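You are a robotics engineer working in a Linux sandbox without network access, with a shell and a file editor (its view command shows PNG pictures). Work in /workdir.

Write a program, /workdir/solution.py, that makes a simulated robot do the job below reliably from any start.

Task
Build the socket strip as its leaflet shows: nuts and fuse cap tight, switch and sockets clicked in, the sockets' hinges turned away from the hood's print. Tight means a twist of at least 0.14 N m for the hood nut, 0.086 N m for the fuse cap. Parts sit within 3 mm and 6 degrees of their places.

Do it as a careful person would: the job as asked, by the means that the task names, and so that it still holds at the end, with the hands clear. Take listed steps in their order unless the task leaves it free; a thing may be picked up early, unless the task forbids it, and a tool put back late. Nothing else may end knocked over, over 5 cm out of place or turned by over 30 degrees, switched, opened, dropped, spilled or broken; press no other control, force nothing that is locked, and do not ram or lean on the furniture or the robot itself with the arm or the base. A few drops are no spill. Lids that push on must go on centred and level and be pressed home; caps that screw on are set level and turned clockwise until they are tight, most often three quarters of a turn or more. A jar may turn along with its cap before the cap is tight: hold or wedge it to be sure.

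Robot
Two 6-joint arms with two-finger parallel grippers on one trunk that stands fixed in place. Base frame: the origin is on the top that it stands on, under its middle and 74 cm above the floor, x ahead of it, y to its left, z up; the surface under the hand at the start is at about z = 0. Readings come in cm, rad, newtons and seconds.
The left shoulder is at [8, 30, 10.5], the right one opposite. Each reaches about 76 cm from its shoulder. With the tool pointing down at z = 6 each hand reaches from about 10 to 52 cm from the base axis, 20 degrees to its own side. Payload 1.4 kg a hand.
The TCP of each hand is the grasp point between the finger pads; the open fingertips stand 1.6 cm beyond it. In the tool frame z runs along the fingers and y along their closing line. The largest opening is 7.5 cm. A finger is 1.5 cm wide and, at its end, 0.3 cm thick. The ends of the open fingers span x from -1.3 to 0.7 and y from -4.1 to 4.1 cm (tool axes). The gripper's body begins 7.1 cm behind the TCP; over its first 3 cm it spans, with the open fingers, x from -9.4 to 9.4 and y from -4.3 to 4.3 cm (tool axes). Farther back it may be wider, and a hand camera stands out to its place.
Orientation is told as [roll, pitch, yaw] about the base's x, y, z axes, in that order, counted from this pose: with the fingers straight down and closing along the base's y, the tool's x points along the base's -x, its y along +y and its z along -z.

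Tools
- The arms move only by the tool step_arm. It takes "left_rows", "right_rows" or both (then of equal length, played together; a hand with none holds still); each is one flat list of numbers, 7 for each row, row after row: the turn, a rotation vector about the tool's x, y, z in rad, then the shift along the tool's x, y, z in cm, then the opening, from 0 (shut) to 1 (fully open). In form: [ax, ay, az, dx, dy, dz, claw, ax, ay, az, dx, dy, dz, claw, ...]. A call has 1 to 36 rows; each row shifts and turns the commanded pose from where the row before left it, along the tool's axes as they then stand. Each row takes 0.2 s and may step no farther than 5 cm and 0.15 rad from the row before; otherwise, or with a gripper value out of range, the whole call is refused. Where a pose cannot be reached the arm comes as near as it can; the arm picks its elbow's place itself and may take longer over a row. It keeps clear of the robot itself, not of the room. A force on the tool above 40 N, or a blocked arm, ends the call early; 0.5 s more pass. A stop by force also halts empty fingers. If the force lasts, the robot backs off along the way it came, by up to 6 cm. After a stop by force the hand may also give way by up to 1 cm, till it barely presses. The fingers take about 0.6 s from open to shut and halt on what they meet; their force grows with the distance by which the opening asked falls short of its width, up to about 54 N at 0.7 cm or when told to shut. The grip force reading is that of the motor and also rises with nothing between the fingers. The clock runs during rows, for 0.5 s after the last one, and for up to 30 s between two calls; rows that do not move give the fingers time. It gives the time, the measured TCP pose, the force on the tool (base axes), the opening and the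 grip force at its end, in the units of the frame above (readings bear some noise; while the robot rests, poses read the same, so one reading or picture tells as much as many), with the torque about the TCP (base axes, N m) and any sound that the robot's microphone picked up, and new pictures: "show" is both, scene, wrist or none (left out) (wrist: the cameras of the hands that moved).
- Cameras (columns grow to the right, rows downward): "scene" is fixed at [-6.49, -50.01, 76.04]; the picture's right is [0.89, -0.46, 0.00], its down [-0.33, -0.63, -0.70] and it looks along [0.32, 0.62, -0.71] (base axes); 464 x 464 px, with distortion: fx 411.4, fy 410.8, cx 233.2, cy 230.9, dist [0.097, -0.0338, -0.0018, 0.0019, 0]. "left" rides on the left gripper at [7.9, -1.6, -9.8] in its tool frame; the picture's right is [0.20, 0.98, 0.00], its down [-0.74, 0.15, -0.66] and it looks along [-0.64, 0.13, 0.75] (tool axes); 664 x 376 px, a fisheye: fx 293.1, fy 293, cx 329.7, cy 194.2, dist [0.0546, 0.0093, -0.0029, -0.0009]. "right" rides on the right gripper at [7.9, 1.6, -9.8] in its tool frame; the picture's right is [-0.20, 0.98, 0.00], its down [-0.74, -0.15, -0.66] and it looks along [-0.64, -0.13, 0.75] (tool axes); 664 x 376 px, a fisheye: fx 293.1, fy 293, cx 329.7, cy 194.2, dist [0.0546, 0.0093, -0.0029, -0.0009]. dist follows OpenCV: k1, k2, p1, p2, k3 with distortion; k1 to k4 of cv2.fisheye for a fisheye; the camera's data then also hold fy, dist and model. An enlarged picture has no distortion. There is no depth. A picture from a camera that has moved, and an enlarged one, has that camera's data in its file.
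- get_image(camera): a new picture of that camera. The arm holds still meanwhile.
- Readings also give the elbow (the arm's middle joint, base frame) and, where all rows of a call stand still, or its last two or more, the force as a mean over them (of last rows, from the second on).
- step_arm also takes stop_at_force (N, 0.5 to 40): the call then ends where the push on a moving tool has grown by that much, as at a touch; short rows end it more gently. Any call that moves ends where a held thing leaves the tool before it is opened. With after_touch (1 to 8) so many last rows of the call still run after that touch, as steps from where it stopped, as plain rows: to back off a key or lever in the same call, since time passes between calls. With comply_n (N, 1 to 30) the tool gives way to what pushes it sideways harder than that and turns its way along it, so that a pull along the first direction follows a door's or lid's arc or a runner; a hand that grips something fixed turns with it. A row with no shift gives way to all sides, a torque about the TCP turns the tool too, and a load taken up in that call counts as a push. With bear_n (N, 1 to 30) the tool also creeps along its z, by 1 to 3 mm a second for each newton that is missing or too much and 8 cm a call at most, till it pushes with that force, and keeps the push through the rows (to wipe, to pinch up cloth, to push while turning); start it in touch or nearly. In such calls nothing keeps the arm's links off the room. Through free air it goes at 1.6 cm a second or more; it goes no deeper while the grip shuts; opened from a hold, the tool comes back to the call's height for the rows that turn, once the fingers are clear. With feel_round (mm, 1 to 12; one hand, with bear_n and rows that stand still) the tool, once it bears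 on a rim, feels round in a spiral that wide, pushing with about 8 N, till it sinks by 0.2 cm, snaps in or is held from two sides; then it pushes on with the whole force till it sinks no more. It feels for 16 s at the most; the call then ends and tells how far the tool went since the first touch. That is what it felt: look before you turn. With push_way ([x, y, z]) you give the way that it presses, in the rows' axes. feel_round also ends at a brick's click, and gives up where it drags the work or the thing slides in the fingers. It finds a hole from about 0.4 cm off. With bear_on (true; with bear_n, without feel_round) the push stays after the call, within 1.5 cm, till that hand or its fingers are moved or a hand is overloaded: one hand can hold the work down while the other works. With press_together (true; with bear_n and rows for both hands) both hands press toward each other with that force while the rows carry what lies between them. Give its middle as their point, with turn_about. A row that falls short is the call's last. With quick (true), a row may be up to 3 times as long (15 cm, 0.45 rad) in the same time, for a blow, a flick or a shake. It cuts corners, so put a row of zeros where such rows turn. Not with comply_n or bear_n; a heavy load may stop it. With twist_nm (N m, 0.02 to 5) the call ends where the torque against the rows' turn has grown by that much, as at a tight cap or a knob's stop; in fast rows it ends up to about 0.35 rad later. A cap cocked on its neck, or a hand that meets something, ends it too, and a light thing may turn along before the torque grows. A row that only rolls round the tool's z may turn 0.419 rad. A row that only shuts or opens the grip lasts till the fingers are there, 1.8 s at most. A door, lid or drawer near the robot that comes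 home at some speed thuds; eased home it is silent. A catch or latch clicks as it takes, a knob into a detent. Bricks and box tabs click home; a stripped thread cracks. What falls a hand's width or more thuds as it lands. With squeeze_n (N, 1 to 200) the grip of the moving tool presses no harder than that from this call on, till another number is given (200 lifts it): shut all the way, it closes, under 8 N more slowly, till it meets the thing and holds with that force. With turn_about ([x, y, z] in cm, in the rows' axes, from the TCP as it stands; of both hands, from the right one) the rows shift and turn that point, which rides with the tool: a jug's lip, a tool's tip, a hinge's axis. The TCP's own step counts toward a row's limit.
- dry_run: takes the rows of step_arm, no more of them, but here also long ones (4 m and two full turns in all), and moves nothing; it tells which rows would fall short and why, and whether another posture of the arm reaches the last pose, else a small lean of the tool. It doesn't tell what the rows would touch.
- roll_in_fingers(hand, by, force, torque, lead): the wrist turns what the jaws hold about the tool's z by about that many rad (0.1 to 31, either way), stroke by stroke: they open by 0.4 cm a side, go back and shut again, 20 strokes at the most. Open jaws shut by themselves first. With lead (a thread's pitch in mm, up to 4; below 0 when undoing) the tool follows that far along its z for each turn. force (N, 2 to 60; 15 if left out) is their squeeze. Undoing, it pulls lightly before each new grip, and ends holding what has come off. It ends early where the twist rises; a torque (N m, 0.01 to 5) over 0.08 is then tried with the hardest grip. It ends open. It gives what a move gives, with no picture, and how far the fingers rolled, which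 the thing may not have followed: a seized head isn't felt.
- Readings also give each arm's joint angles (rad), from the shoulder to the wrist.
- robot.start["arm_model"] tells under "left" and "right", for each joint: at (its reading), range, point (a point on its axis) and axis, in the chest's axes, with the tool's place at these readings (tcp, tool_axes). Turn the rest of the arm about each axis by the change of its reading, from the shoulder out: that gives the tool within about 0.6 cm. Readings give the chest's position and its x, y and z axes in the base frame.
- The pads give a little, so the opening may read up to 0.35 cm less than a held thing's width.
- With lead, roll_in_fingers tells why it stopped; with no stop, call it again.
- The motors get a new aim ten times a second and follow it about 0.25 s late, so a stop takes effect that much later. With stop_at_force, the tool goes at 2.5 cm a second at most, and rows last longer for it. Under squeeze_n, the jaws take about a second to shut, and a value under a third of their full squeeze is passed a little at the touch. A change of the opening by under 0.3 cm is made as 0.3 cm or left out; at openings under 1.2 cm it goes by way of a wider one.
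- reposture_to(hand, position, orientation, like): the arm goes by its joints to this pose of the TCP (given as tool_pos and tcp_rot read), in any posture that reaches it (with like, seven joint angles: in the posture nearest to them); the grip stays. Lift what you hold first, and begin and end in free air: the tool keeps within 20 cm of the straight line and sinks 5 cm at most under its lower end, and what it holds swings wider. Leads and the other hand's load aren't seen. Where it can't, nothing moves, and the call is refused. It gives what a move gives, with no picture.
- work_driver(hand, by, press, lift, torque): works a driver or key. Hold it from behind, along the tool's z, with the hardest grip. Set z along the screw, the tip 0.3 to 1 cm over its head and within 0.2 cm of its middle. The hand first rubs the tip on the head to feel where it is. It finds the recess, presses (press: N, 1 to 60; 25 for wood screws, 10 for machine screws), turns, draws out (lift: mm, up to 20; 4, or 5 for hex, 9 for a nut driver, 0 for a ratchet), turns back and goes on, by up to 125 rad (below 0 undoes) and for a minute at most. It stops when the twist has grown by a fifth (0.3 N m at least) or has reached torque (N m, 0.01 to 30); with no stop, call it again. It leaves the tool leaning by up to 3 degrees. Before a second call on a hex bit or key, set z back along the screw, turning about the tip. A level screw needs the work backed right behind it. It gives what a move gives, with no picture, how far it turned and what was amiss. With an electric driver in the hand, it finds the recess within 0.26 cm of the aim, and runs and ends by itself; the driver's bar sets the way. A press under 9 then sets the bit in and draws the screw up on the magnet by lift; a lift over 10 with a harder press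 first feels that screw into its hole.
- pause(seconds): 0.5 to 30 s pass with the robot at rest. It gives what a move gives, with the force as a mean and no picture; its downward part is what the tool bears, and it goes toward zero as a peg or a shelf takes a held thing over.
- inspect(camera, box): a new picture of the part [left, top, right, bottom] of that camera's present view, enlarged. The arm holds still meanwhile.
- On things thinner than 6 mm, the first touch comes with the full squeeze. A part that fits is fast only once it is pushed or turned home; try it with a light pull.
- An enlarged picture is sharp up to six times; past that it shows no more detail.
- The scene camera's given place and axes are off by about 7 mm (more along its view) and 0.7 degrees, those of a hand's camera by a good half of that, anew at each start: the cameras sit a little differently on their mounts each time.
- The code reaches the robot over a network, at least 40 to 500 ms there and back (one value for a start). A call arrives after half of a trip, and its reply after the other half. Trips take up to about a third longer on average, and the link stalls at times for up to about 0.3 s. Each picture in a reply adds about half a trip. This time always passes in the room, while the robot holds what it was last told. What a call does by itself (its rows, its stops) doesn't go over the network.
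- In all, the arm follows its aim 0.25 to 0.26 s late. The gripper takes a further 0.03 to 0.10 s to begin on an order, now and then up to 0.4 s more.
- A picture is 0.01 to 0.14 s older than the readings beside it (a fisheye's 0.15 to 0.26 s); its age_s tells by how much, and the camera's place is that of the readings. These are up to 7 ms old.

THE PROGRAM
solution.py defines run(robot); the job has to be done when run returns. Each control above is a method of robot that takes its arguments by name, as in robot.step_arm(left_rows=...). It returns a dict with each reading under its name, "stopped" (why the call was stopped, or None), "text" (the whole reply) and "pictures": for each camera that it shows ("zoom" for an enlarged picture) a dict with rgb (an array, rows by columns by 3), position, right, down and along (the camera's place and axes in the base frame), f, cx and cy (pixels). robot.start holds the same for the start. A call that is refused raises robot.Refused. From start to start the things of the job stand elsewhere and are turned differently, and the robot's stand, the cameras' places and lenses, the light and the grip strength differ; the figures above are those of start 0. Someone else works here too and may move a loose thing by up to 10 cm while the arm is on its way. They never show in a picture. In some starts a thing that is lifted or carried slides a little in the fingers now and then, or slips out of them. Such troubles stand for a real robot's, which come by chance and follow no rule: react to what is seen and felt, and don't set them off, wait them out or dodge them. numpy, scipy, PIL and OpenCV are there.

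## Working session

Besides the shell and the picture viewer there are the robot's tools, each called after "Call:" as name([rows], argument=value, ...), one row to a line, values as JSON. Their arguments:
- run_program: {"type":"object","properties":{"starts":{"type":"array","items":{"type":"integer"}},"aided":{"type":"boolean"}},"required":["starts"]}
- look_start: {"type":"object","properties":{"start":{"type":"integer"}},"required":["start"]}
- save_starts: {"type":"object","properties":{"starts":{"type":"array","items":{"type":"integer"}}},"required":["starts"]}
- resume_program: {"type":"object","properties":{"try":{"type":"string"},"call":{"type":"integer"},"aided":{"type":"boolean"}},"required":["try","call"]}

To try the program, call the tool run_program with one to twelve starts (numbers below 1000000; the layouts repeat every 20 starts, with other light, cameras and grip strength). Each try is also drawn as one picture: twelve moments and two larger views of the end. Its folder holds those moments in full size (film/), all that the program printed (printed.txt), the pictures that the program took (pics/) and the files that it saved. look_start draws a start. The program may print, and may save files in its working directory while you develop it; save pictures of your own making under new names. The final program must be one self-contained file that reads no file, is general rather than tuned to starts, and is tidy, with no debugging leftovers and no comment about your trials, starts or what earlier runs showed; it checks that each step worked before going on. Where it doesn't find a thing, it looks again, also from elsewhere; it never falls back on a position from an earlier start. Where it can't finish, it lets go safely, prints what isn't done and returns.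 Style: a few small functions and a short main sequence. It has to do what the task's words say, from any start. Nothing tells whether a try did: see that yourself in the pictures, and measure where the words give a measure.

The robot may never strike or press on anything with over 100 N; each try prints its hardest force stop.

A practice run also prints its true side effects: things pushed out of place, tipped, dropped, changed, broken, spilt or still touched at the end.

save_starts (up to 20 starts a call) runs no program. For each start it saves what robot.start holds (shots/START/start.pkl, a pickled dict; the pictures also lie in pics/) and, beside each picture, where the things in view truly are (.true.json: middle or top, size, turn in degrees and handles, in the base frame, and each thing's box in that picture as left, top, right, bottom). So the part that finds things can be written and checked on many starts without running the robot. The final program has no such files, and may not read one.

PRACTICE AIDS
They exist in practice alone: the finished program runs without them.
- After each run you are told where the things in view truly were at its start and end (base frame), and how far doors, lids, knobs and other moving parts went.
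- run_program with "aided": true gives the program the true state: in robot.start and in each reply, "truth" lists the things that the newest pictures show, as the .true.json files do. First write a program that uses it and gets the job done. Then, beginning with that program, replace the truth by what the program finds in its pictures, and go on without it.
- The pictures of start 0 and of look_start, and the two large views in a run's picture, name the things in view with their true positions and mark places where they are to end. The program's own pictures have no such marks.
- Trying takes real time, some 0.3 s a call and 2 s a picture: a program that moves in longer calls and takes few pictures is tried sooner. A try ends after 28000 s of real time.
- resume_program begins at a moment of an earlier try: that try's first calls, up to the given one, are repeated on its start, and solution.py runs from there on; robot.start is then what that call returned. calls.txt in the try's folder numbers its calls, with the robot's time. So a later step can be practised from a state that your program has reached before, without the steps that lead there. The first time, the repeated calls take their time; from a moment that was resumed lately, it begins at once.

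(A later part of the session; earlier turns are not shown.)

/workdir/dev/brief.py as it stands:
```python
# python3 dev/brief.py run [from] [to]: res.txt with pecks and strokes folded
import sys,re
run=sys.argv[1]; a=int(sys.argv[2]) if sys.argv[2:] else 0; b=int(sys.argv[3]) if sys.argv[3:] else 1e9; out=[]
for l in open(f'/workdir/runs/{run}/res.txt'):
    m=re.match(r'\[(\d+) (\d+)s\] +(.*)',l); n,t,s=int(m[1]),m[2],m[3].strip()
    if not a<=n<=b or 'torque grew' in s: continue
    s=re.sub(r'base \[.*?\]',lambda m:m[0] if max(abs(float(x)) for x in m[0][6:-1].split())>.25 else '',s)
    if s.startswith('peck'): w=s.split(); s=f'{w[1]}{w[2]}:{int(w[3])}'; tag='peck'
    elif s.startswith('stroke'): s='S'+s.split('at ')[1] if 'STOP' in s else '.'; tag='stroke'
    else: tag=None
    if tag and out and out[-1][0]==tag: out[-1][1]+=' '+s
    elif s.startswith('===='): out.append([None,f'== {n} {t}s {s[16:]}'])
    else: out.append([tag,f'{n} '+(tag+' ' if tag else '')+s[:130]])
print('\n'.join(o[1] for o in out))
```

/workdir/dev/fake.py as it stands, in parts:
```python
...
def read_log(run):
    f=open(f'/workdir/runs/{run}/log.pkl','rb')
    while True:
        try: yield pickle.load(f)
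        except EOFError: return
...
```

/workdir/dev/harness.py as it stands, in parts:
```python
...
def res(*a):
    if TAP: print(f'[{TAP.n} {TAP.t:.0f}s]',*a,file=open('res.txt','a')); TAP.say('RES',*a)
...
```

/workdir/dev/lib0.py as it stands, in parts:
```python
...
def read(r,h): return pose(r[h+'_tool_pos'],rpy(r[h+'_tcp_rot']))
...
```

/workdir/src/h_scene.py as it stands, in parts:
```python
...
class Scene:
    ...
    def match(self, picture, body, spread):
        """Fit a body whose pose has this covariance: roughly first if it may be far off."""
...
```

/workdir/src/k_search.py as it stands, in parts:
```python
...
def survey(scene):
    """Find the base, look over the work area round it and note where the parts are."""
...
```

View /tmp/a.png

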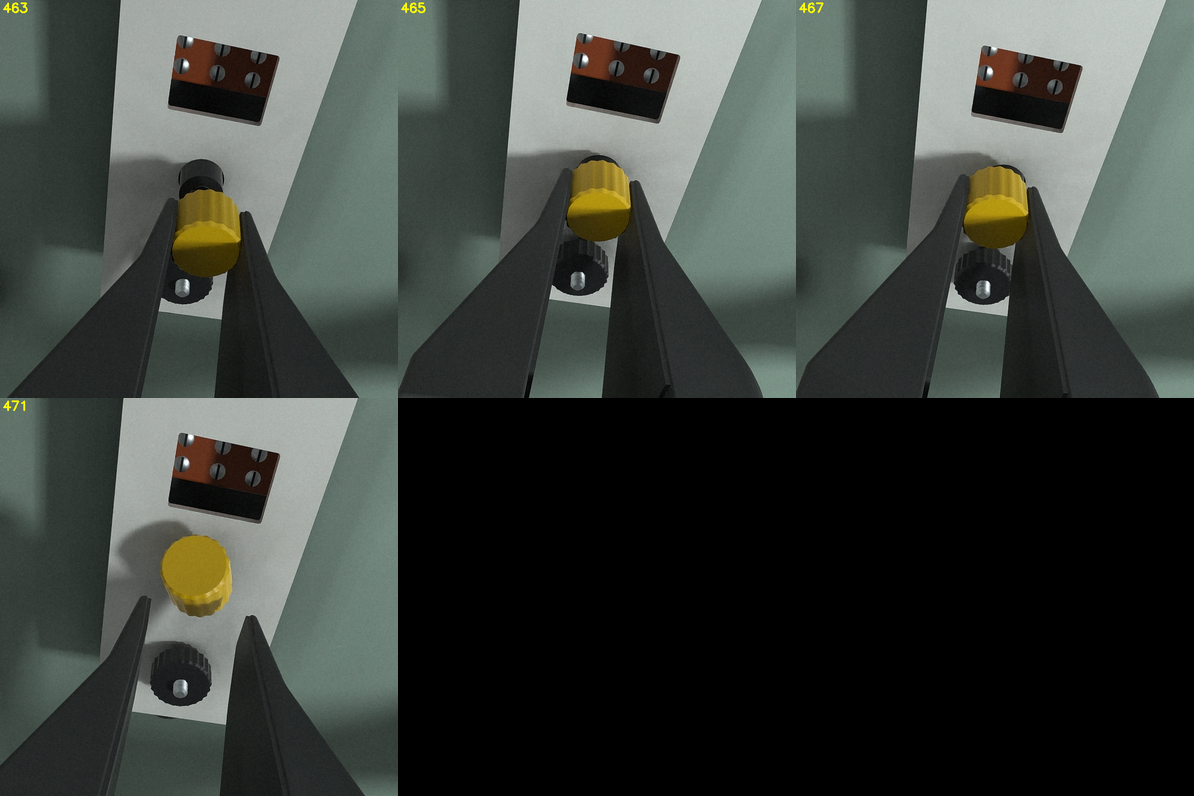

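```bash
cd /workdir; export OMP_NUM_THREADS=1; cat > /tmp/cap.py <<'E'
exec(open('/workdir/dev/survey.py').read())
import glob
rows=[]
for d in sorted(glob.glob('/workdir/runs/04[789]_*')+glob.glob('/workdir/runs/05[01]_*')):
    run=d.split('/')[-1]; on=False; S={}
    for l in open(d+'/res.txt'):
        if 'CHECKPOINT' in l: on=l.strip().endswith('cap')
        m=re.match(r'\[(\d+) \d+s\]\s*(sight|seating) \((\S+) (\S+) (\S+)\|',l)
        if on and m: S[int(m.group(1))]=(m.group(2),*map(int,m.groups()[2:]))
    if not S: continue
    log=read_log(run); next(log); T=None
    for n,nm,k,r in log:
        if n>max(S): break
        if not isinstance(r,str) and nm=='step_arm': T=r['truth']
        if n in S and S[n][3]<100:
            c=[t for t in T if t['name']=='fuse cap']
            if c: rows.append((S[n][0],c[0]['centre'][2],S[n][3],round(np.hypot(*S[n][1:3])),c[0].get('tilt'),run[-3:],n))
for kind in('sight','seating'):
    for z in sorted({r[1] for r in rows if r[0]==kind}):
        R=[r for r in rows if r[:2]==(kind,z)]; h=sorted(r[2] for r in R)
        print(kind,z,len(R),'seen',h[:4],h[len(h)//2],h[-4:],'lateral max',sorted(r[3] for r in R)[-3:],'tilt',sorted(r[4] for r in R)[-3:])
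E
timeout 570 python3 /tmp/cap.py
```

```text
sight 5.5 28 seen [28, 29, 31, 31] 34 [37, 38, 38, 44] lateral max [9, 10, 11] tilt [0, 0, 0]
sight 5.6 29 seen [28, 29, 29, 30] 34 [40, 42, 42, 44] lateral max [9, 9, 10] tilt [1, 1, 1]
sight 5.8 77 seen [42, 45, 48, 52] 59 [67, 69, 69, 74] lateral max [33, 33, 34] tilt [3, 3, 3]
seating 5.1 53 seen [-16, -15, -15, -15] -10 [-5, -5, -4, -2] lateral max [9, 10, 10] tilt [0, 0, 0]
seating 5.2 52 seen [-11, -10, -9, -8] -1 [3, 3, 5, 21] lateral max [11, 12, 12] tilt [0, 0, 0]
seating 5.5 1 seen [-83] -83 [-83] lateral max [10] tilt [51]
seating 5.6 52 seen [24, 28, 29, 31] 36 [44, 45, 46, 64] lateral max [7, 8, 8] tilt [0, 0, 0]
```

```bash
cd /workdir; export OMP_NUM_THREADS=1; python3 dev/brief.py 051_start399 655 730 | cut -c1-170;  python3 dev/brief.py 051_start363 643 665 | cut -c1-170; for r in 051_start399 051_start363 050_start365 049_start358; do grep -B9 "missed their grip" runs/$r/trace.txt | grep -v "fit " | cut -c1-150; echo; done
```

```text
== 655 1466s socket
659 pick socket (45.3 -17.7 0.0|146) right cost 5.0 yaw 270 tilt 0 lean 0 to (26.2 7.7 3.1|-88)
665 FAILURE the right fingers missed their grip
668 SEARCH strip
671 place strip (26.4 6.1 0.0|-88)
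676 pick socket (45.7 -18.4 0.0|146) right cost 5.9 yaw 270 tilt 0 lean 0 to (26.3 7.5 3.1|-88)
683 FAILURE the right fingers missed their grip
685 SEARCH strip
688 place strip (26.4 6.0 0.0|-88)
693 pick socket (46.4 -18.8 0.0|144) right cost 1.2 yaw 270 tilt 10 lean 0 to (37.0 -4.0 0.0|120)
701 grip off (-0 +1 -9|+0.3 +0.1 -0.3) w 4.9
711 pick socket (37.0 -3.7 0.0|120) left cost 1.1 yaw 90 tilt 0 lean 0 to (26.4 7.4 3.1|-88)
717 grip off (+1 -12 +25|+0.7 +0.2 +0.3) w 4.31
719 sight (+30 +3 +273|+2.0 +0.2 -0.6) base [-0.   0.3] w 4.31
720 peck -3-7:40
721 sight (-2 -3 +41|-0.3 -0.2 -0.0)  w 4.31
725 seating (-0 +3 +8|+0.6 +0.1 +0.0) 
729 press 37 snaps 2
== 730 1624s socket
== 643 1589s socket
646 pick socket (23.4 -5.4 0.0|-89) left cost 1.6 yaw 90 tilt 0 lean 0 to (34.5 9.4 3.1|-81)
651 FAILURE the left fingers missed their grip
653 SEARCH strip
656 place strip (33.1 19.2 0.0|-80)
660 pick socket (23.4 -5.4 0.0|-88) left cost 1.6 yaw 90 tilt 0 lean 0 to (34.8 9.5 3.1|-80)
[659] RES pick socket (45.3 -17.7 0.0|146) right cost 5.0 yaw 270 tilt 0 lean 0 to (26.2 7.7 3.1|-88)
[660] step_arm {'right_rows': 1} t 1476.6 [45.1, -18.04, 5.65] F [2.0, 0.4, 6.4] w 5.76 
[661] step_arm {'right_rows': 9} t 1479.0 [45.08, -18.07, 5.49] F [-3.5, -0.9, 1.0] w 5.77 
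[662] step_arm {'right_rows': 9} t 1481.4 [45.1, -18.14, 5.38] F [-0.8, 0.0, 2.8] w 5.77 
[663] step_arm {'right_rows': 1} t 1482.2 [45.08, -18.12, 5.42] F [0.4, -0.9, 0.2] w 5.77 
[664] step_arm {'right_rows': 1, 'squeeze_n': 45} t 1484.2 [44.93, -18.15, 5.53] F [4.7, 1.5, 1.1] w 0.0 
[665] step_arm {'right_rows': 1} t 1485.3 [45.06, -18.09, 5.48] F [2.0, 0.4, 0.8] w 5.38 
[665] RES FAILURE the right fingers missed their grip
--
[676] RES pick socket (45.7 -18.4 0.0|146) right cost 5.9 yaw 270 tilt 0 lean 0 to (26.3 7.5 3.1|-88)
[677] step_arm {'right_rows': 1} t 1511.6 [45.53, -18.8, 6.53] F [-1.5, -0.7, -0.1] w 5.75 
[678] step_arm {'right_rows': 1} t 1512.5 [45.73, -18.63, 5.96] F [6.4, 2.3, 6.3] w 5.74 
[679] step_arm {'right_rows': 9} t 1514.9 [45.64, -18.65, 5.67] F [-0.9, 0.6, 2.7] w 5.74 
[680] step_arm {'right_rows': 9} t 1517.3 [45.58, -18.66, 5.54] F [-3.1, -1.4, 3.0] w 5.74 
[681] step_arm {'right_rows': 1} t 1518.0 [45.57, -18.67, 5.56] F [4.8, 1.4, 2.7] w 5.74 
[682] step_arm {'right_rows': 1, 'squeeze_n': 45} t 1520.2 [45.5, -18.65, 5.53] F [2.7, 1.1, 1.1] w 0.0 
[683] step_arm {'right_rows': 1} t 1521.4 [45.49, -18.65, 5.53] F [1.4, 1.1, 0.9] w 5.28 
[683] RES FAILURE the right fingers missed their grip

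[646]   spot socket q=0.63 n=692 (23.2 -5.4 0.4|-89)
[646] RES pick socket (23.4 -5.4 0.0|-89) left cost 1.6 yaw 90 tilt 0 lean 0 to (34.5 9.4 3.1|-81)
[647] step_arm {'left_rows': 1} t 1595.1 [24.09, -4.66, 5.1] F [4.5, -5.4, 0.9] w 5.8 
[648] step_arm {'left_rows': 9} t 1597.7 [23.99, -4.71, 4.62] F [0.7, -0.1, -0.1] w 5.8 
[649] step_arm {'left_rows': 1} t 1598.7 [24.02, -4.72, 4.62] F [1.3, -2.1, 0.9] w 5.8 
[650] step_arm {'left_rows': 1, 'squeeze_n': 45} t 1600.1 [24.01, -4.71, 4.62] F [-0.5, 1.6, 0.2] w 4.88 
[651] step_arm {'left_rows': 1} t 1601.3 [24.01, -4.71, 4.62] F [-0.2, 0.5, -1.4] w 5.88 
[651] RES FAILURE the left fingers missed their grip

[556] RES pick socket (24.9 -7.9 0.0|-61) left cost 1.1 yaw 90 tilt 0 lean 0 to (32.7 15.4 3.1|-93)
[557] step_arm {'left_rows': 1} t 1249.9 [24.96, -8.22, 5.38] F [2.9, -2.6, 2.0] w 5.74 
[558] step_arm {'left_rows': 9} t 1252.3 [25.1, -8.26, 5.05] F [2.3, -1.2, 0.8] w 5.74 
[559] step_arm {'left_rows': 9} t 1254.7 [24.96, -8.13, 4.8] F [1.1, -2.4, 0.6] w 5.74 
[560] step_arm {'left_rows': 1} t 1255.4 [24.97, -8.11, 4.68] F [1.9, -2.2, 0.7] w 5.74 
[561] step_arm {'left_rows': 1, 'squeeze_n': 45} t 1256.8 [24.98, -8.09, 4.68] F [-0.1, -1.3, -0.3] w 4.87 
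[562] step_arm {'left_rows': 1} t 1257.8 [24.96, -8.1, 4.68] F [1.8, -0.5, 0.0] w 5.89 
[562] RES FAILURE the left fingers missed their grip

[623] RES pick socket (20.9 -12.4 0.0|-60) left cost 1.2 yaw 90 tilt 0 lean 0 to (31.0 12.9 3.1|-88)
[624] step_arm {'left_rows': 1} t 1437.9 [20.91, -12.51, 5.43] F [-2.1, 3.7, 0.2] w 5.79 
[625] step_arm {'left_rows': 9} t 1440.4 [21.04, -12.64, 5.12] F [-2.2, 3.2, -1.6] w 5.79 
[626] step_arm {'left_rows': 9} t 1442.9 [20.94, -12.73, 4.77] F [-0.3, 1.1, -0.5] w 5.79 
[627] step_arm {'left_rows': 1} t 1443.7 [20.98, -12.75, 4.77] F [1.6, -1.5, 0.7] w 5.79 
[628] step_arm {'left_rows': 1, 'squeeze_n': 45} t 1444.8 [20.98, -12.68, 4.73] F [-1.5, 1.7, 0.2] w 4.88 
[629] step_arm {'left_rows': 1} t 1445.9 [20.98, -12.7, 4.73] F [1.3, -1.1, 0.1] w 5.87 
[629] RES FAILURE the left fingers missed their grip
```

```bash
cd /workdir && cat src/m_fit.py && cat src/n_fasten.py && cat src/o_main.py
```

```text
# ---------------------------------------------------------------- bringing parts into their seats

# Heights over the seat at which a part first meets it and at which it comes to rest, and the spacing of trial spots.
# A part with a square foot goes in with one corner first: that corner, its dips in degrees and how far inside it starts.
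Fitting = namedtuple("Fitting", "entry rest spacing corner dips insets", defaults=[(0, 0)] * 3)
FITS = {
    "bar": Fitting(0.58, 0, 0),
    "gland": Fitting(1.8, 0, 0.06, (0.13, 1.29), (12, 8), (0.14, 0.25)),
    "block": Fitting(0.5, 0.1, 0.06, (0.9, 1.9), (10, 5), (0.25, 0.25)),
    "hood": Fitting(1.9, -0.06, 0.1),
    "nut": Fitting(1.7, 0.6, 0.06),
    "fuse": Fitting(2.63, 1.2, 0.035),
    "cap": Fitting(0.76, 0.55, 0.035),
    "switch": Fitting(1.78, 0.7, 0.06, (0.98, 1.39), (8, 6), (0.25, 0.25)),
    "socket": Fitting(1.33, 0.2, 0.035),
}


def seat_picture(scene, arm, part):
    return arm.picture(apply(scene.strip.frame @ part.seat, (0, 0, 0.5 + FITS[part.kind].entry)),
                       min(max(part.radius + 2, 6), 12))


def look_at_seat(scene, arm, part, least=FAINT):
    """A picture of a part's seat, and where that is."""
    picture = seat_picture(scene, arm, part)
    scene.calibration.forget(scene.strip, 0.4, 2)
    strip = scene.measure(picture, scene.strip, least)
    if strip.quality < least:
        raise Failure("the strip is not where it was")
    return picture, strip.frame @ part.seat


def sight(scene, arm, least=FAINT):
    """Look at the load and the strip together; returns where the load's seat is."""
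    picture, goal = look_at_seat(scene, arm, arm.load, least)
    if not measure_load(scene, picture, 0.1, 0.7):
        look_at_load(scene, arm)
    return goal


def seating(scene, arm, part, heights):
    """Look for a part that was let go at these heights over its seat; returns the seat and its pose from there."""
    picture, goal = look_at_seat(scene, arm, part)
    spread = leeway([0.23, 0.2, 0.23], 3) if part.symmetry else leeway([0.05, 0.05, 0.23], 1)
    fit = best(scene.match(picture, Body(part.shape, goal @ shift(z=z)), spread) for z in heights)
    if fit.quality < FAIR:
        if part.missed or not part.entered:
            part.frame, part.entered = None, False
        part.missed = True
        raise Failure(f"the {part.name} is not to be seen at its seat")
    part.frame = fit.frame
    return goal, inv(goal) @ fit.frame


def trace(arm, goal, tool, places, step=0.1, size=1.2):
    """Shake the tool along a line of places; they are shifts of its pose in the goal's frame."""
    places = np.array(places, float)
    way = [np.linspace(a, b, 2 + int(norm(b - a) / step))[1:] for a, b in zip(places, places[1:])]
    arm.play(shaking([arm.solve(goal @ shift(*place) @ tool) for place in np.vstack(way)], size, size))


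def near_side(scene, arm):
    """The direction across the strip toward an arm."""
    across, middle = scene.strip.frame[:3, 1], scene.strip.frame[:3, 3]
    return across * np.sign(across @ (arm.chain.foot - middle))


def approach(scene, arm):
    """Carry the load to its seat. A socket's pins need more height; the hood stays aside, as it would hide the strip."""
    part = arm.load
    over = shift(z=FITS[part.kind].entry + (1.8 if part.kind == "socket" else 1)) @ scene.strip.frame @ part.seat @ inv(arm.grip)
    if part.kind == "hood":
        over = raised(arm, shift(*8 * near_side(scene, arm)) @ over, 6.7)
    travel(arm, over)


def hover(scene, arm):
    """Bring the load over its seat; returns where that is. In doubt, the strip is looked for from higher up."""
    approach(scene, arm)
    with contextlib.suppress(Failure):
        return sight(scene, arm, FAIR if arm.load.kind == "socket" else GOOD)
    search(scene, scene.strip)
    approach(scene, arm)
    return sight(scene, arm)


def offset(arm, goal):
    """Where the load is from its goal."""
    return (inv(goal) @ arm.tool @ arm.grip)[:3, 3]


def level_way(top, bottom):
    return [shift(z=z) for z in [top] * 4 + list(np.linspace(top, bottom, max(8, int((top - bottom) / 0.17))))]


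def corner_way(fit, sides):
    """Poses over the seat: a corner dips in, slides into the mouth's corner, and the part comes upright."""
    keys = np.array([(-1, 0.35, 1), (-1, -0.3, 1), (0.5, -0.35, 1), (0.6, -0.65, 0), (0.3, -0.75, 0)])
    corner, insets, dips = np.multiply(sides, [fit.corner, fit.insets, fit.dips])
    way = []
    for share in [0] * 5 + list(np.linspace(0, 4, 30)):
        inset, z, dip = (np.interp(share, range(5), column) for column in keys.T)
        way.append(shift(*corner + inset * insets, fit.entry + z) @ spin(-dip * dips[1], dip * dips[0]) @ shift(*-corner))
    return way


def corner_ways(scene, arm, goal):
    """The ways in with a corner first for which the hand has room, the best first."""
    part, fit = arm.load, FITS[arm.load.kind]
    ways = [corner_way(fit, sides) for sides in itertools.product((1, -1), repeat=2)]
    costs = [risk(scene, arm, part, goal @ shift(z=0.15) @ way[12] @ inv(arm.grip), arm.width) for way in ways]
    upright = level_way(fit.entry + 0.4, fit.entry - 0.75)
    return [ways[index] for index in np.argsort(costs) if costs[index] < np.inf] or [upright]


def peck(arm, goal, spot, way):
    """Follow a way down on a spot of the goal with the load; returns where it has got to."""
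    arm.play(shaking([arm.solve(goal @ shift(*spot) @ frame @ inv(arm.grip)) for frame in way], 1.8, 1.3))
    return offset(arm, goal)


def spiral(count, spacing):
    return spacing * np.sqrt(count) * np.array([np.cos(2.4 * count), np.sin(2.4 * count)])


def sunk(fit):
    """How far below its first touch a part is surely in the mouth of its seat."""
    return min(0.6 * (fit.entry - fit.rest), 0.33)


def tip_in(scene, arm, goal):
    """Get a square foot into the mouth of its seat, one corner first; returns where the seat is."""
    fit, ways = FITS[arm.load.kind], corner_ways(scene, arm, goal)
    for tries in range(8):
        peck(arm, goal, spiral(tries // 2, fit.spacing), ways[tries % len(ways)])
        goal = sight(scene, arm)
        if offset(arm, goal)[2] < fit.entry - sunk(fit):
            return goal
    raise Failure(f"the {arm.load.name} does not enter its seat")


def tap_round(arm, goal, spots, drop):
    """Tap spot after spot with the load; returns whether it went down by the drop into the mouth of its seat."""
    fit, bias = FITS[arm.load.kind], np.zeros(2)
    for tries, spot in enumerate(spots):
        top = max(offset(arm, goal)[2], fit.entry + 0.4)
        *landed, height = peck(arm, goal, spot - bias, level_way(top, fit.entry - max(drop + 0.45, 0.75)))
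        if height < fit.entry - drop:
            return True
        bias += np.clip(landed - spot, -0.2, 0.2) / (tries + 1.5)
    return False


def sight_in_touch(scene, arm):
    """Where the seat is, seen with the load on its rim; that height corrects the distance, which is seen poorly."""
    goal, fit = sight(scene, arm), FITS[arm.load.kind]
    ray, error = (arm.tool @ arm.mount - arm.tool @ arm.grip)[:3, 3], offset(arm, goal)[2] - fit.entry
    on_rim = abs(error) < min(fit.entry - fit.rest + 0.09, 0.45)
    return shift(*ray / ray[2] * error * on_rim) @ goal


def tap_in(scene, arm, goal):
    """Get the load into the mouth of its seat; returns where that is.

    The cap drops so little that it first touches beside the mouth, to have a height to compare with."""
    fit = FITS[arm.load.kind]
    if tap_round(arm, goal, [np.array([0.2 * (arm.load.kind == "cap"), 0])], 0.53):
        return goal
    for turn in range(6):
        goal = sight_in_touch(scene, arm)
        if tap_round(arm, goal, [spiral(6 * turn + count, fit.spacing * count / 5) for count in range(6)], sunk(fit)):
            return goal
    raise Failure(f"the {arm.load.name} does not enter its seat")


def sink(arm, goal):
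    """Work the load down from the mouth of its seat; returns whether it got to where it comes to rest."""
    fit, misses = FITS[arm.load.kind], 0
    place = offset(arm, goal)
    while place[2] > fit.rest + 0.2 and misses < 10:
        way = level_way(place[2] + 0.3 * (misses > 0), max(place[2] - 0.7, fit.rest - 0.4))
        reached = peck(arm, goal, place[:2] + spiral(misses, fit.spacing), way)
        place, misses = (reached, 0) if reached[2] < max(place[2] - 0.25, fit.rest + 0.2) else (place, misses + 1)
    return not misses


def insert(scene, arm):
    """Bring the load from wherever it is into its seat, and as far down as it will go."""
    goal = (tip_in if any(FITS[arm.load.kind].dips) else tap_in)(scene, arm, hover(scene, arm))
    if arm.load.kind != "cap":
        sink(arm, goal)
# ---------------------------------------------------------------- the ways in which parts are fitted

TWIST = 0.2  # N m at which a nut or the cap is left
SNAP_FORCES = (37, 41, 45)
PRESS_POINTS = {"switch": (0, -0.3, 2.42), "socket": (0, 0, 3.73)}  # the switch's is on the rocker's low half


def sweep(arm, goal, tool, x):
    """Push a bar from side to side between the open fingers, so that its ends pass over their slots."""
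    set_fingers(arm, 1.0)
    trace(arm, goal, tool, [(x, y, 0) for y in (0, 0.6, -0.6, 0.6, 0)], 0.12)


def nudge(arm, goal, tool, push):
    """Draw a bar along by the push with a light grip, and sweep it."""
    x = (inv(goal) @ arm.tool)[0, 3] - tool[0, 3]
    set_fingers(arm, 0, squeeze_n=6)
    trace(arm, goal, tool, [(x, 0, 0), (x + push, 0, 0)], 0.08)
    sweep(arm, goal, tool, x + push - 0.15 * np.sign(push))


def bar_rest(scene, arm, part, goal, tool):
    """Look at a bar from where both its ends show; returns its seat, its pose from there and which ends are up."""
    ease_up(arm, 1.4)
    arm.opening = 3.5
    move(arm, goal @ shift(z=1.6) @ tool @ shift(1.5))
    picture, goal = look_at_seat(scene, arm, part)
    fits, lift = {}, FITS["bar"].entry
    for low, high in itertools.product((0, 1), repeat=2):
        frame = goal @ shift(z=lift * (low + high) / 2) @ pose(turn=(0, lift * (low - high) / (2 * part.high[0]), 0))
        fits[low, high] = scene.match(picture, Body(part.shape, frame), leeway([0.23, 0.15, 0.05], [2, 0.25, 1]))
    ends = max(fits, key=lambda ends: fits[ends].quality)
    if fits[ends].quality < FAIR:
        part.frame = None
        raise Failure(f"the {part.name} is not to be seen at its seat")
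    part.frame = fits[ends].frame
    return goal, inv(goal) @ part.frame, ends


def lay_bar(scene, arm, part):
    """Set a bar on its slots and nudge it till its own weight drops it in, one end after the other."""
    goal, near = hover(scene, arm), np.sign(arm.grip[0, 0])
    held = inv(arm.grip)
    tool = pointing((held[0, 3], 0, 0.85 + FINGERTIP), heading(held @ DOWN))
    x, touch = -0.3 * near, held[2, 3] + FITS["bar"].entry - tool[2, 3]
    trace(arm, goal, tool, [(x, 0, touch + 1), (x, 0, touch + 0.4), (x, 0, touch - 0.1)], 0.07, 1.6)
    arm.load, part.frame = None, goal
    sweep(arm, goal, tool, x)
    push = 0.8 * near
    for _ in range(8):
        nudge(arm, goal, tool, push)
        goal, off, (low, high) = bar_rest(scene, arm, part, goal, tool)
        if not low and not high and norm(off[:2, 3]) < 0.2:
            return ease_up(arm, 1)
        if abs(off[1, 3]) > 0.3:
            raise Failure(f"the {part.name} has gone down beside its slots")
        push = 0.55 * (low - high) - off[0, 3] if low != high else -0.4 * np.sign(off[0, 3]) - off[0, 3]
        arm.opening = 1.3
        trace(arm, goal, tool, [(0, off[1, 3], z) for z in (1.6, 1, 0)], 0.15)
    raise Failure(f"the {part.name} does not drop into its slots")


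def check_home(scene, arm, part, height):
    _, off = seating(scene, arm, part, [0, 0.5])
    if norm(off[:2, 3]) > 0.3 or off[2, 3] > height:
        raise Failure(f"the {part.name} has not gone home")


def set_in(scene, arm, part):
    """Fit a part that its own weight takes home."""
    insert(scene, arm)
    let_go(arm)
    check_home(scene, arm, part, 0.3)


def lower_hood(scene, arm):
    """Bring the hood over the studs and down into the base's rim; returns whether it got there."""
    goal, fit = hover(scene, arm), FITS["hood"]
    travel(arm, raised(arm, goal @ inv(arm.grip), 6.4))
    trace(arm, goal, inv(arm.grip), [(0, 0, 6), (0, 0, fit.entry + 0.5)], 0.3)
    spots = [spiral(max(count - 1, 0), fit.spacing) for count in range(8)]
    return tap_round(arm, goal, spots, sunk(fit)) and (sink(arm, goal) or offset(arm, goal)[2] < 0.22)


def hood_is_down(scene, picture, part):
    """Whether the hood, seen from the side, stands upright and as deep in the base's rim as it should."""
    hood = best(scene.match(picture, Body(part.shape, part.frame @ shift(z=z)), leeway([0.5, 0.5, 0.3], [3, 1, 2]))
                for z in (0, 0.5))
    base = Body(scene.strip.shape, hood.frame @ shift(z=-0.3) @ inv(part.seat))
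    height = 0.3 - scan(picture, base, [picture.fingers, Body(part.shape, hood.frame)], 2, 0.6)[2, 3]
    return hood.quality > FAIR and height < 0.3 and abs(hood.frame[2, 1]) < np.radians(2.2)


def set_hood(scene, arm, part):
    """Fit the hood and look at both its ends; if it rides on the rim, it is taken off again."""
    if not any(lower_hood(scene, arm) for _ in range(4)):
        raise Failure("the hood does not go down")
    let_go(arm)
    scene.strip.frame = flat(part.frame @ inv(part.seat))
    part.frame, (x, y, _) = scene.strip.frame @ part.seat, near_side(scene, arm)
    travel(arm, raised(arm, pointing(part.middle + [6 * x, 6 * y, 0], np.degrees(np.arctan2(-y, -x)), 15), 10.5))
    if not all(hood_is_down(scene, arm.picture(apply(part.frame, (end, 0, 1.7)), 6.5), part) for end in both(12)):
        fetch(scene, part)
        raise Failure("the hood rides on the base's rim")


def start_in(scene, arm, part):
    """Leave the part in its seat to be fastened, unless it is there from an earlier attempt."""
    if not part.entered:
        insert(scene, arm)
        if norm(offset(arm, sight(scene, arm))[:2]) > 0.65:
            raise Failure(f"the {part.name} has gone down beside its seat")
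        let_go(arm)
        part.entered = True


def come_over(arm, tool):
    if norm((arm.tool - tool)[:2, 3]) > 2:
        travel(arm, tool)


def drop_fuse(scene, arm, part):
    start_in(scene, arm, part)
    part.shape = fuse_shape(side=(70, 70, 70), top=(128, 128, 128))
    come_over(arm, scene.strip.frame @ part.seat @ shift(z=2.5) @ inv(arm.grip))
    check_home(scene, arm, part, 0.6)


def yaw_span(arm, point):
    """The first and the last heading, going clockwise, that the wrist can roll to over a point."""
    runs = itertools.groupby(range(360, -361, -10), lambda yaw: arm.room(pointing((*point[:2], 2), yaw)) > 0.08)
    yaws = max((list(yaws) for fine, yaws in runs if fine), key=len, default=[])
    if len(yaws) < 12:
        raise Failure(f"the {arm.hand} hand has no room to turn")
    return yaws[0], yaws[-1]


def stroke(arm, point, width, yaws):
    """Grip a knob at the point and turn it through the yaws, pressing down so that the strip cannot turn along.

    Returns after how many degrees the twist rose, if it did."""
    now = np.mean(yaws) + wrap(heading(arm.tool @ DOWN) - np.mean(yaws))
    back = np.linspace(now, yaws[0], 2 + int(abs(now - yaws[0]) / 8))
    arm.play([arm.solve(pointing(point, yaw)) for yaw in back] + shaking([arm.solve(pointing(point, yaws[0]))] * 5, 1.8, 0.6))
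    set_fingers(arm, 0, squeeze_n=HARDEST)
    if abs(arm.width + 0.1 - width) > 0.4:
        raise Failure("the fingers missed the knob")
    route = [pushing(arm, arm.solve(pointing(point, yaw)), 22) for yaw in yaws]
    arm.play(route[:1] * 2)
    stopped = not arm.play(route, twist_nm=TWIST)
    arm.play([arm.read])
    set_fingers(arm, width + 1.2)
    return abs(wrap(yaws[0] - heading(arm.tool @ DOWN))) if stopped else np.inf


def screw_on(scene, arm, part):
    """Fit a nut or the cap: it is tight when it is down and the twist rises again at once in a slow stroke."""
    width, stopped = HOLDS[part.kind][0].width, False
    start_in(scene, arm, part)
    arm.opening = width + 1.2
    over = apply(scene.strip.frame @ part.seat, (0, 0, 2.6 + FINGERTIP))
    come_over(arm, pointing(over, yaw_span(arm, over)[0] - 10))
    for count in range(24):
        if stopped or count % 4 == 0:
            goal, off = seating(scene, arm, part, [0, 0.4])
            point = apply(goal, (0, 0, 0.7 + FINGERTIP))
            first, last = yaw_span(arm, point)
        slowly = stopped and (off[2, 3] < 0.3 or count > 5)
        yaws = np.arange(50, -50, -3) + (first + last) / 2 if slowly else np.arange(first, last, -7.5)
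        turned = stroke(arm, point, width, yaws)
        if slowly and turned < 30:
            return ease_up(arm, 2)
        stopped = turned < np.inf
    raise Failure(f"the {part.name} does not get tight")


def snap_in(scene, arm, part):
    """Press a part home with the shut fingertips on its top, till it is heard to snap."""
    start_in(scene, arm, part)
    tool = pointing(np.add(PRESS_POINTS[part.kind], (0, 0, FINGERTIP)), heading(inv(arm.grip) @ DOWN))
    come_over(arm, scene.strip.frame @ part.seat @ shift(z=1.5) @ tool)
    goal, off = seating(scene, arm, part, [0.1, 0.6])
    set_fingers(arm, 0, squeeze_n=15)
    for force in SNAP_FORCES:
        trace(arm, goal, tool, [(0, 0, off[2, 3] + z) for z in (0.9, 0.5, -0.25)])
        press(arm, force)
        ease_up(arm, 0.9)
        if arm.snaps + arm.partner.snaps > sum(each.kind in PRESS_POINTS for each in scene.seated):
            return
    raise Failure(f"the {part.name} does not click in")


FITTERS = {"bar": lay_bar, "gland": set_in, "block": set_in, "hood": set_hood, "nut": screw_on, "fuse": drop_fuse,
           "cap": screw_on, "switch": snap_in, "socket": snap_in}
# ---------------------------------------------------------------- the job


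def take_stock(scene, part, anew):
    """After a mishap: get the hands clear and find the strip and a lost part; to begin anew, the part is put down."""
    hints = [(scene.strip.frame @ part.seat)[:3, 3]]
    for arm in scene.arms:
        if arm.load and part.entered:
            release(arm)
        elif arm.load and arm.width < HOLDS[part.kind][0].width / 3:
            part.frame, arm.load, hints = None, None, [arm.tool[:3, 3] * [1, 1, 0]] * 2 + [part.middle]
        get_clear(arm)
    search(scene, scene.strip)
    part.fallen |= part.frame is None or (part in scene.lying() and part.frame[2, 3] < 0.2)
    if part.frame is None:
        search(scene, part, hints)
    for arm in scene.arms:
        if not arm.load:
            park(arm)
        elif (anew or not part.held_to_fit) and part is not scene.fuse:
            set_aside(scene, arm)


def mount(scene, part):
    arm = None
    for attempt in range(5):
        try:
            if attempt:
                take_stock(scene, part, anew=attempt > 1)
            arm = arm if part.entered else fetch(scene, part)
            FITTERS[part.kind](scene, arm, part)
            return scene.seat(part)
        except (Failure, scene.robot.Refused) as failure:
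            print(f"{part.name}: {failure}")
    raise Failure(f"the {part.name} could not be fitted")


def withdraw(scene):
    """Put down whatever is still held and fold the arms up."""
    for arm in scene.arms:
        with contextlib.suppress(Failure, scene.robot.Refused):
            if arm.load and arm.load.entered:
                release(arm)
            get_clear(arm)
            if arm.load:
                set_aside(scene, arm)
            park(arm)


def run(robot):
    scene = Scene(robot)
    try:
        survey(scene)
        for part in scene.kit:
            mount(scene, part)
        print("The socket strip is built.")
    except (Failure, robot.Refused) as failure:
        print(f"Stopped: {failure}. Not fitted:", ", ".join(part.name for part in scene.kit if part not in scene.seated))
    withdraw(scene)
```

```bash
cd /workdir && cat src/l_work.py
```

```text
# ---------------------------------------------------------------- picking and placing

SQUEEZE = {"fuse": 15, "hood": 30}
HARDEST = 200


def in_fingers(arm, along, turn):
    """The covariance of the load's pose: it can slide along the pads and turn about the closing line."""
    back = np.kron(np.eye(2), arm.grip[:3, :3].T)
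    return back @ leeway([along, 0.07, 0.6 * along], [0.2 + 0.25 * turn, turn, 0.5 + 0.25 * turn]) @ back.T


def measure_load(scene, picture, along, turn):
    """Fit the part in the hand; a good fit corrects the grip."""
    arm = picture.arm
    fit = scene.match(picture, Body(arm.load.shape, picture.tool @ arm.grip), in_fingers(arm, along, turn))
    if fit.quality > GOOD:
        arm.grip = inv(picture.tool) @ fit.frame
    return fit.quality > GOOD


def look_at_load(scene, arm):
    """Find how the load lies in the fingers, even if it has slid."""
    part = arm.load
    picture = arm.picture(apply(arm.tool @ arm.grip, (part.low + part.high) / 2), max(part.radius + 1.5, 4))
    return measure_load(scene, picture, 0.2, 1) or measure_load(scene, picture, 0.6, 10)


def grasp(arm, tool, width, squeeze):
    """Bring the open fingers round something that is so wide, and close them."""
    move(arm, shift(z=0.25) @ tool)
    settle(arm, tool, 0.12, 2)
    if norm((arm.tool - tool)[:3, 3] * [1, 1, 0.7]) > 0.5:
        arm.snags.append(arm.read)
        raise Failure(f"the {arm.hand} hand does not get to its grip")
    arm.play([arm.read])
    set_fingers(arm, 0, squeeze_n=squeeze)
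    if abs(arm.width + 0.05 - width) > 0.4:
        set_fingers(arm, min(max(width, arm.width) + 1, WIDEST))
        raise Failure(f"the {arm.hand} fingers missed their grip")


def poised(part, grip):
    """The pose just over a part from which the hand goes down to its grip."""
    return raised(grip.arm, gripping(part, grip), part.top + 1)


def reach_for(scene, part, grip, least):
    """Bring the open hand over a part; returns whether that is seen where it was thought to be, and within reach."""
    before = part.frame
    open_on_way(grip.arm, grip.gape)
    travel(grip.arm, poised(part, grip))
    for _ in range(3):
        expected = inv(grip.arm.tool) @ part.frame
        if not confirm(scene, grip.arm, part, least):
            search(scene, part)
            return False
        if norm((inv(grip.arm.tool) @ part.frame - expected)[:3, 3]) < 0.5:
            break
    return part.is_near(before, 1.5, 12) and risk(scene, grip.arm, part, gripping(part, grip), grip.gape, 1.8) < np.inf


def pick(scene, part, grip):
    arm = grip.arm
    if norm((arm.tool - poised(part, grip))[:2, 3]) > 0.5:
        move(arm, poised(part, grip))
    grasp(arm, gripping(part, grip), grip.hold.width, SQUEEZE.get(part.kind, 45))
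    # The pads centre the part; the rest is as the hand has met it.
    ideal, met = inv(holding(part, grip)), inv(arm.tool) @ part.frame
    along, _, down = apply(met, grip.hold.tips) - apply(ideal, grip.hold.tips)
    arm.load, arm.grip, part.fallen = part, shift(along, 0, down) @ ideal, False
    if part.frame[2, 3] > 0.2:
        ease_up(arm, 2)
    travel(arm, raised(arm, arm.tool))
    if not look_at_load(scene, arm) and (part is not scene.fuse or arm.width < 0.3):  # the glass fuse may hardly show
        raise Failure(f"the {part.name} is not to be seen in the fingers")


def release(arm):
    """Open the fingers a little round the load."""
    part = arm.load
    part.frame, arm.load = arm.tool @ arm.grip, None
    arm.play([arm.read])
    set_fingers(arm, WIDEST if part.kind == "hood" else max(arm.width + 0.8, 1.3))


def let_go(arm):
    """Release the load and draw the fingers off it."""
    part = arm.load
    release(arm)
    ease_up(arm, part.top - lowest(arm, arm.tool) + 0.8)


def put_down(scene, arm, wish=None):
    """Put the load on a free place of the table."""
    part, place = arm.load, choose_place(scene, arm, wish)
    travel(arm, shift(z=1) @ place @ inv(arm.grip))
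    arm.play(shaking(straight(arm, arm.tool, shift(z=-0.15) @ place @ inv(arm.grip), 0.2), 1.2, 0.6))
    if (arm.tool @ arm.grip - place)[2, 3] > 0.8:
        arm.snags.append(arm.read)
        raise Failure(f"the {part.name} does not get down to the table")
    let_go(arm)
    part.frame = flat(part.frame)


def set_aside(scene, arm):
    look_at_load(scene, arm)
    put_down(scene, arm)


def fetch(scene, part):
    """Take the part in a grip that can seat it, by way of a free place if need be; returns the arm."""
    least = SURE
    for _ in range(7):
        for arm in scene.arms:
            if arm.load is part:
                return arm
        grip, part.held_to_fit = choose_grip(scene, part)
        if part.held_to_fit:
            part.seat = inv(scene.strip.frame) @ shift(z=-FITS[part.kind].entry) @ grip.goal
        if not reach_for(scene, part, grip, least if part.frame[2, 3] < 0.2 or part is scene.fuse else FAIR):
            least = GOOD
            continue
        pick(scene, part, grip)
        if not part.held_to_fit:
            put_down(scene, grip.arm, grip.goal)
    raise Failure(f"the {part.name} cannot be brought to hand")
```

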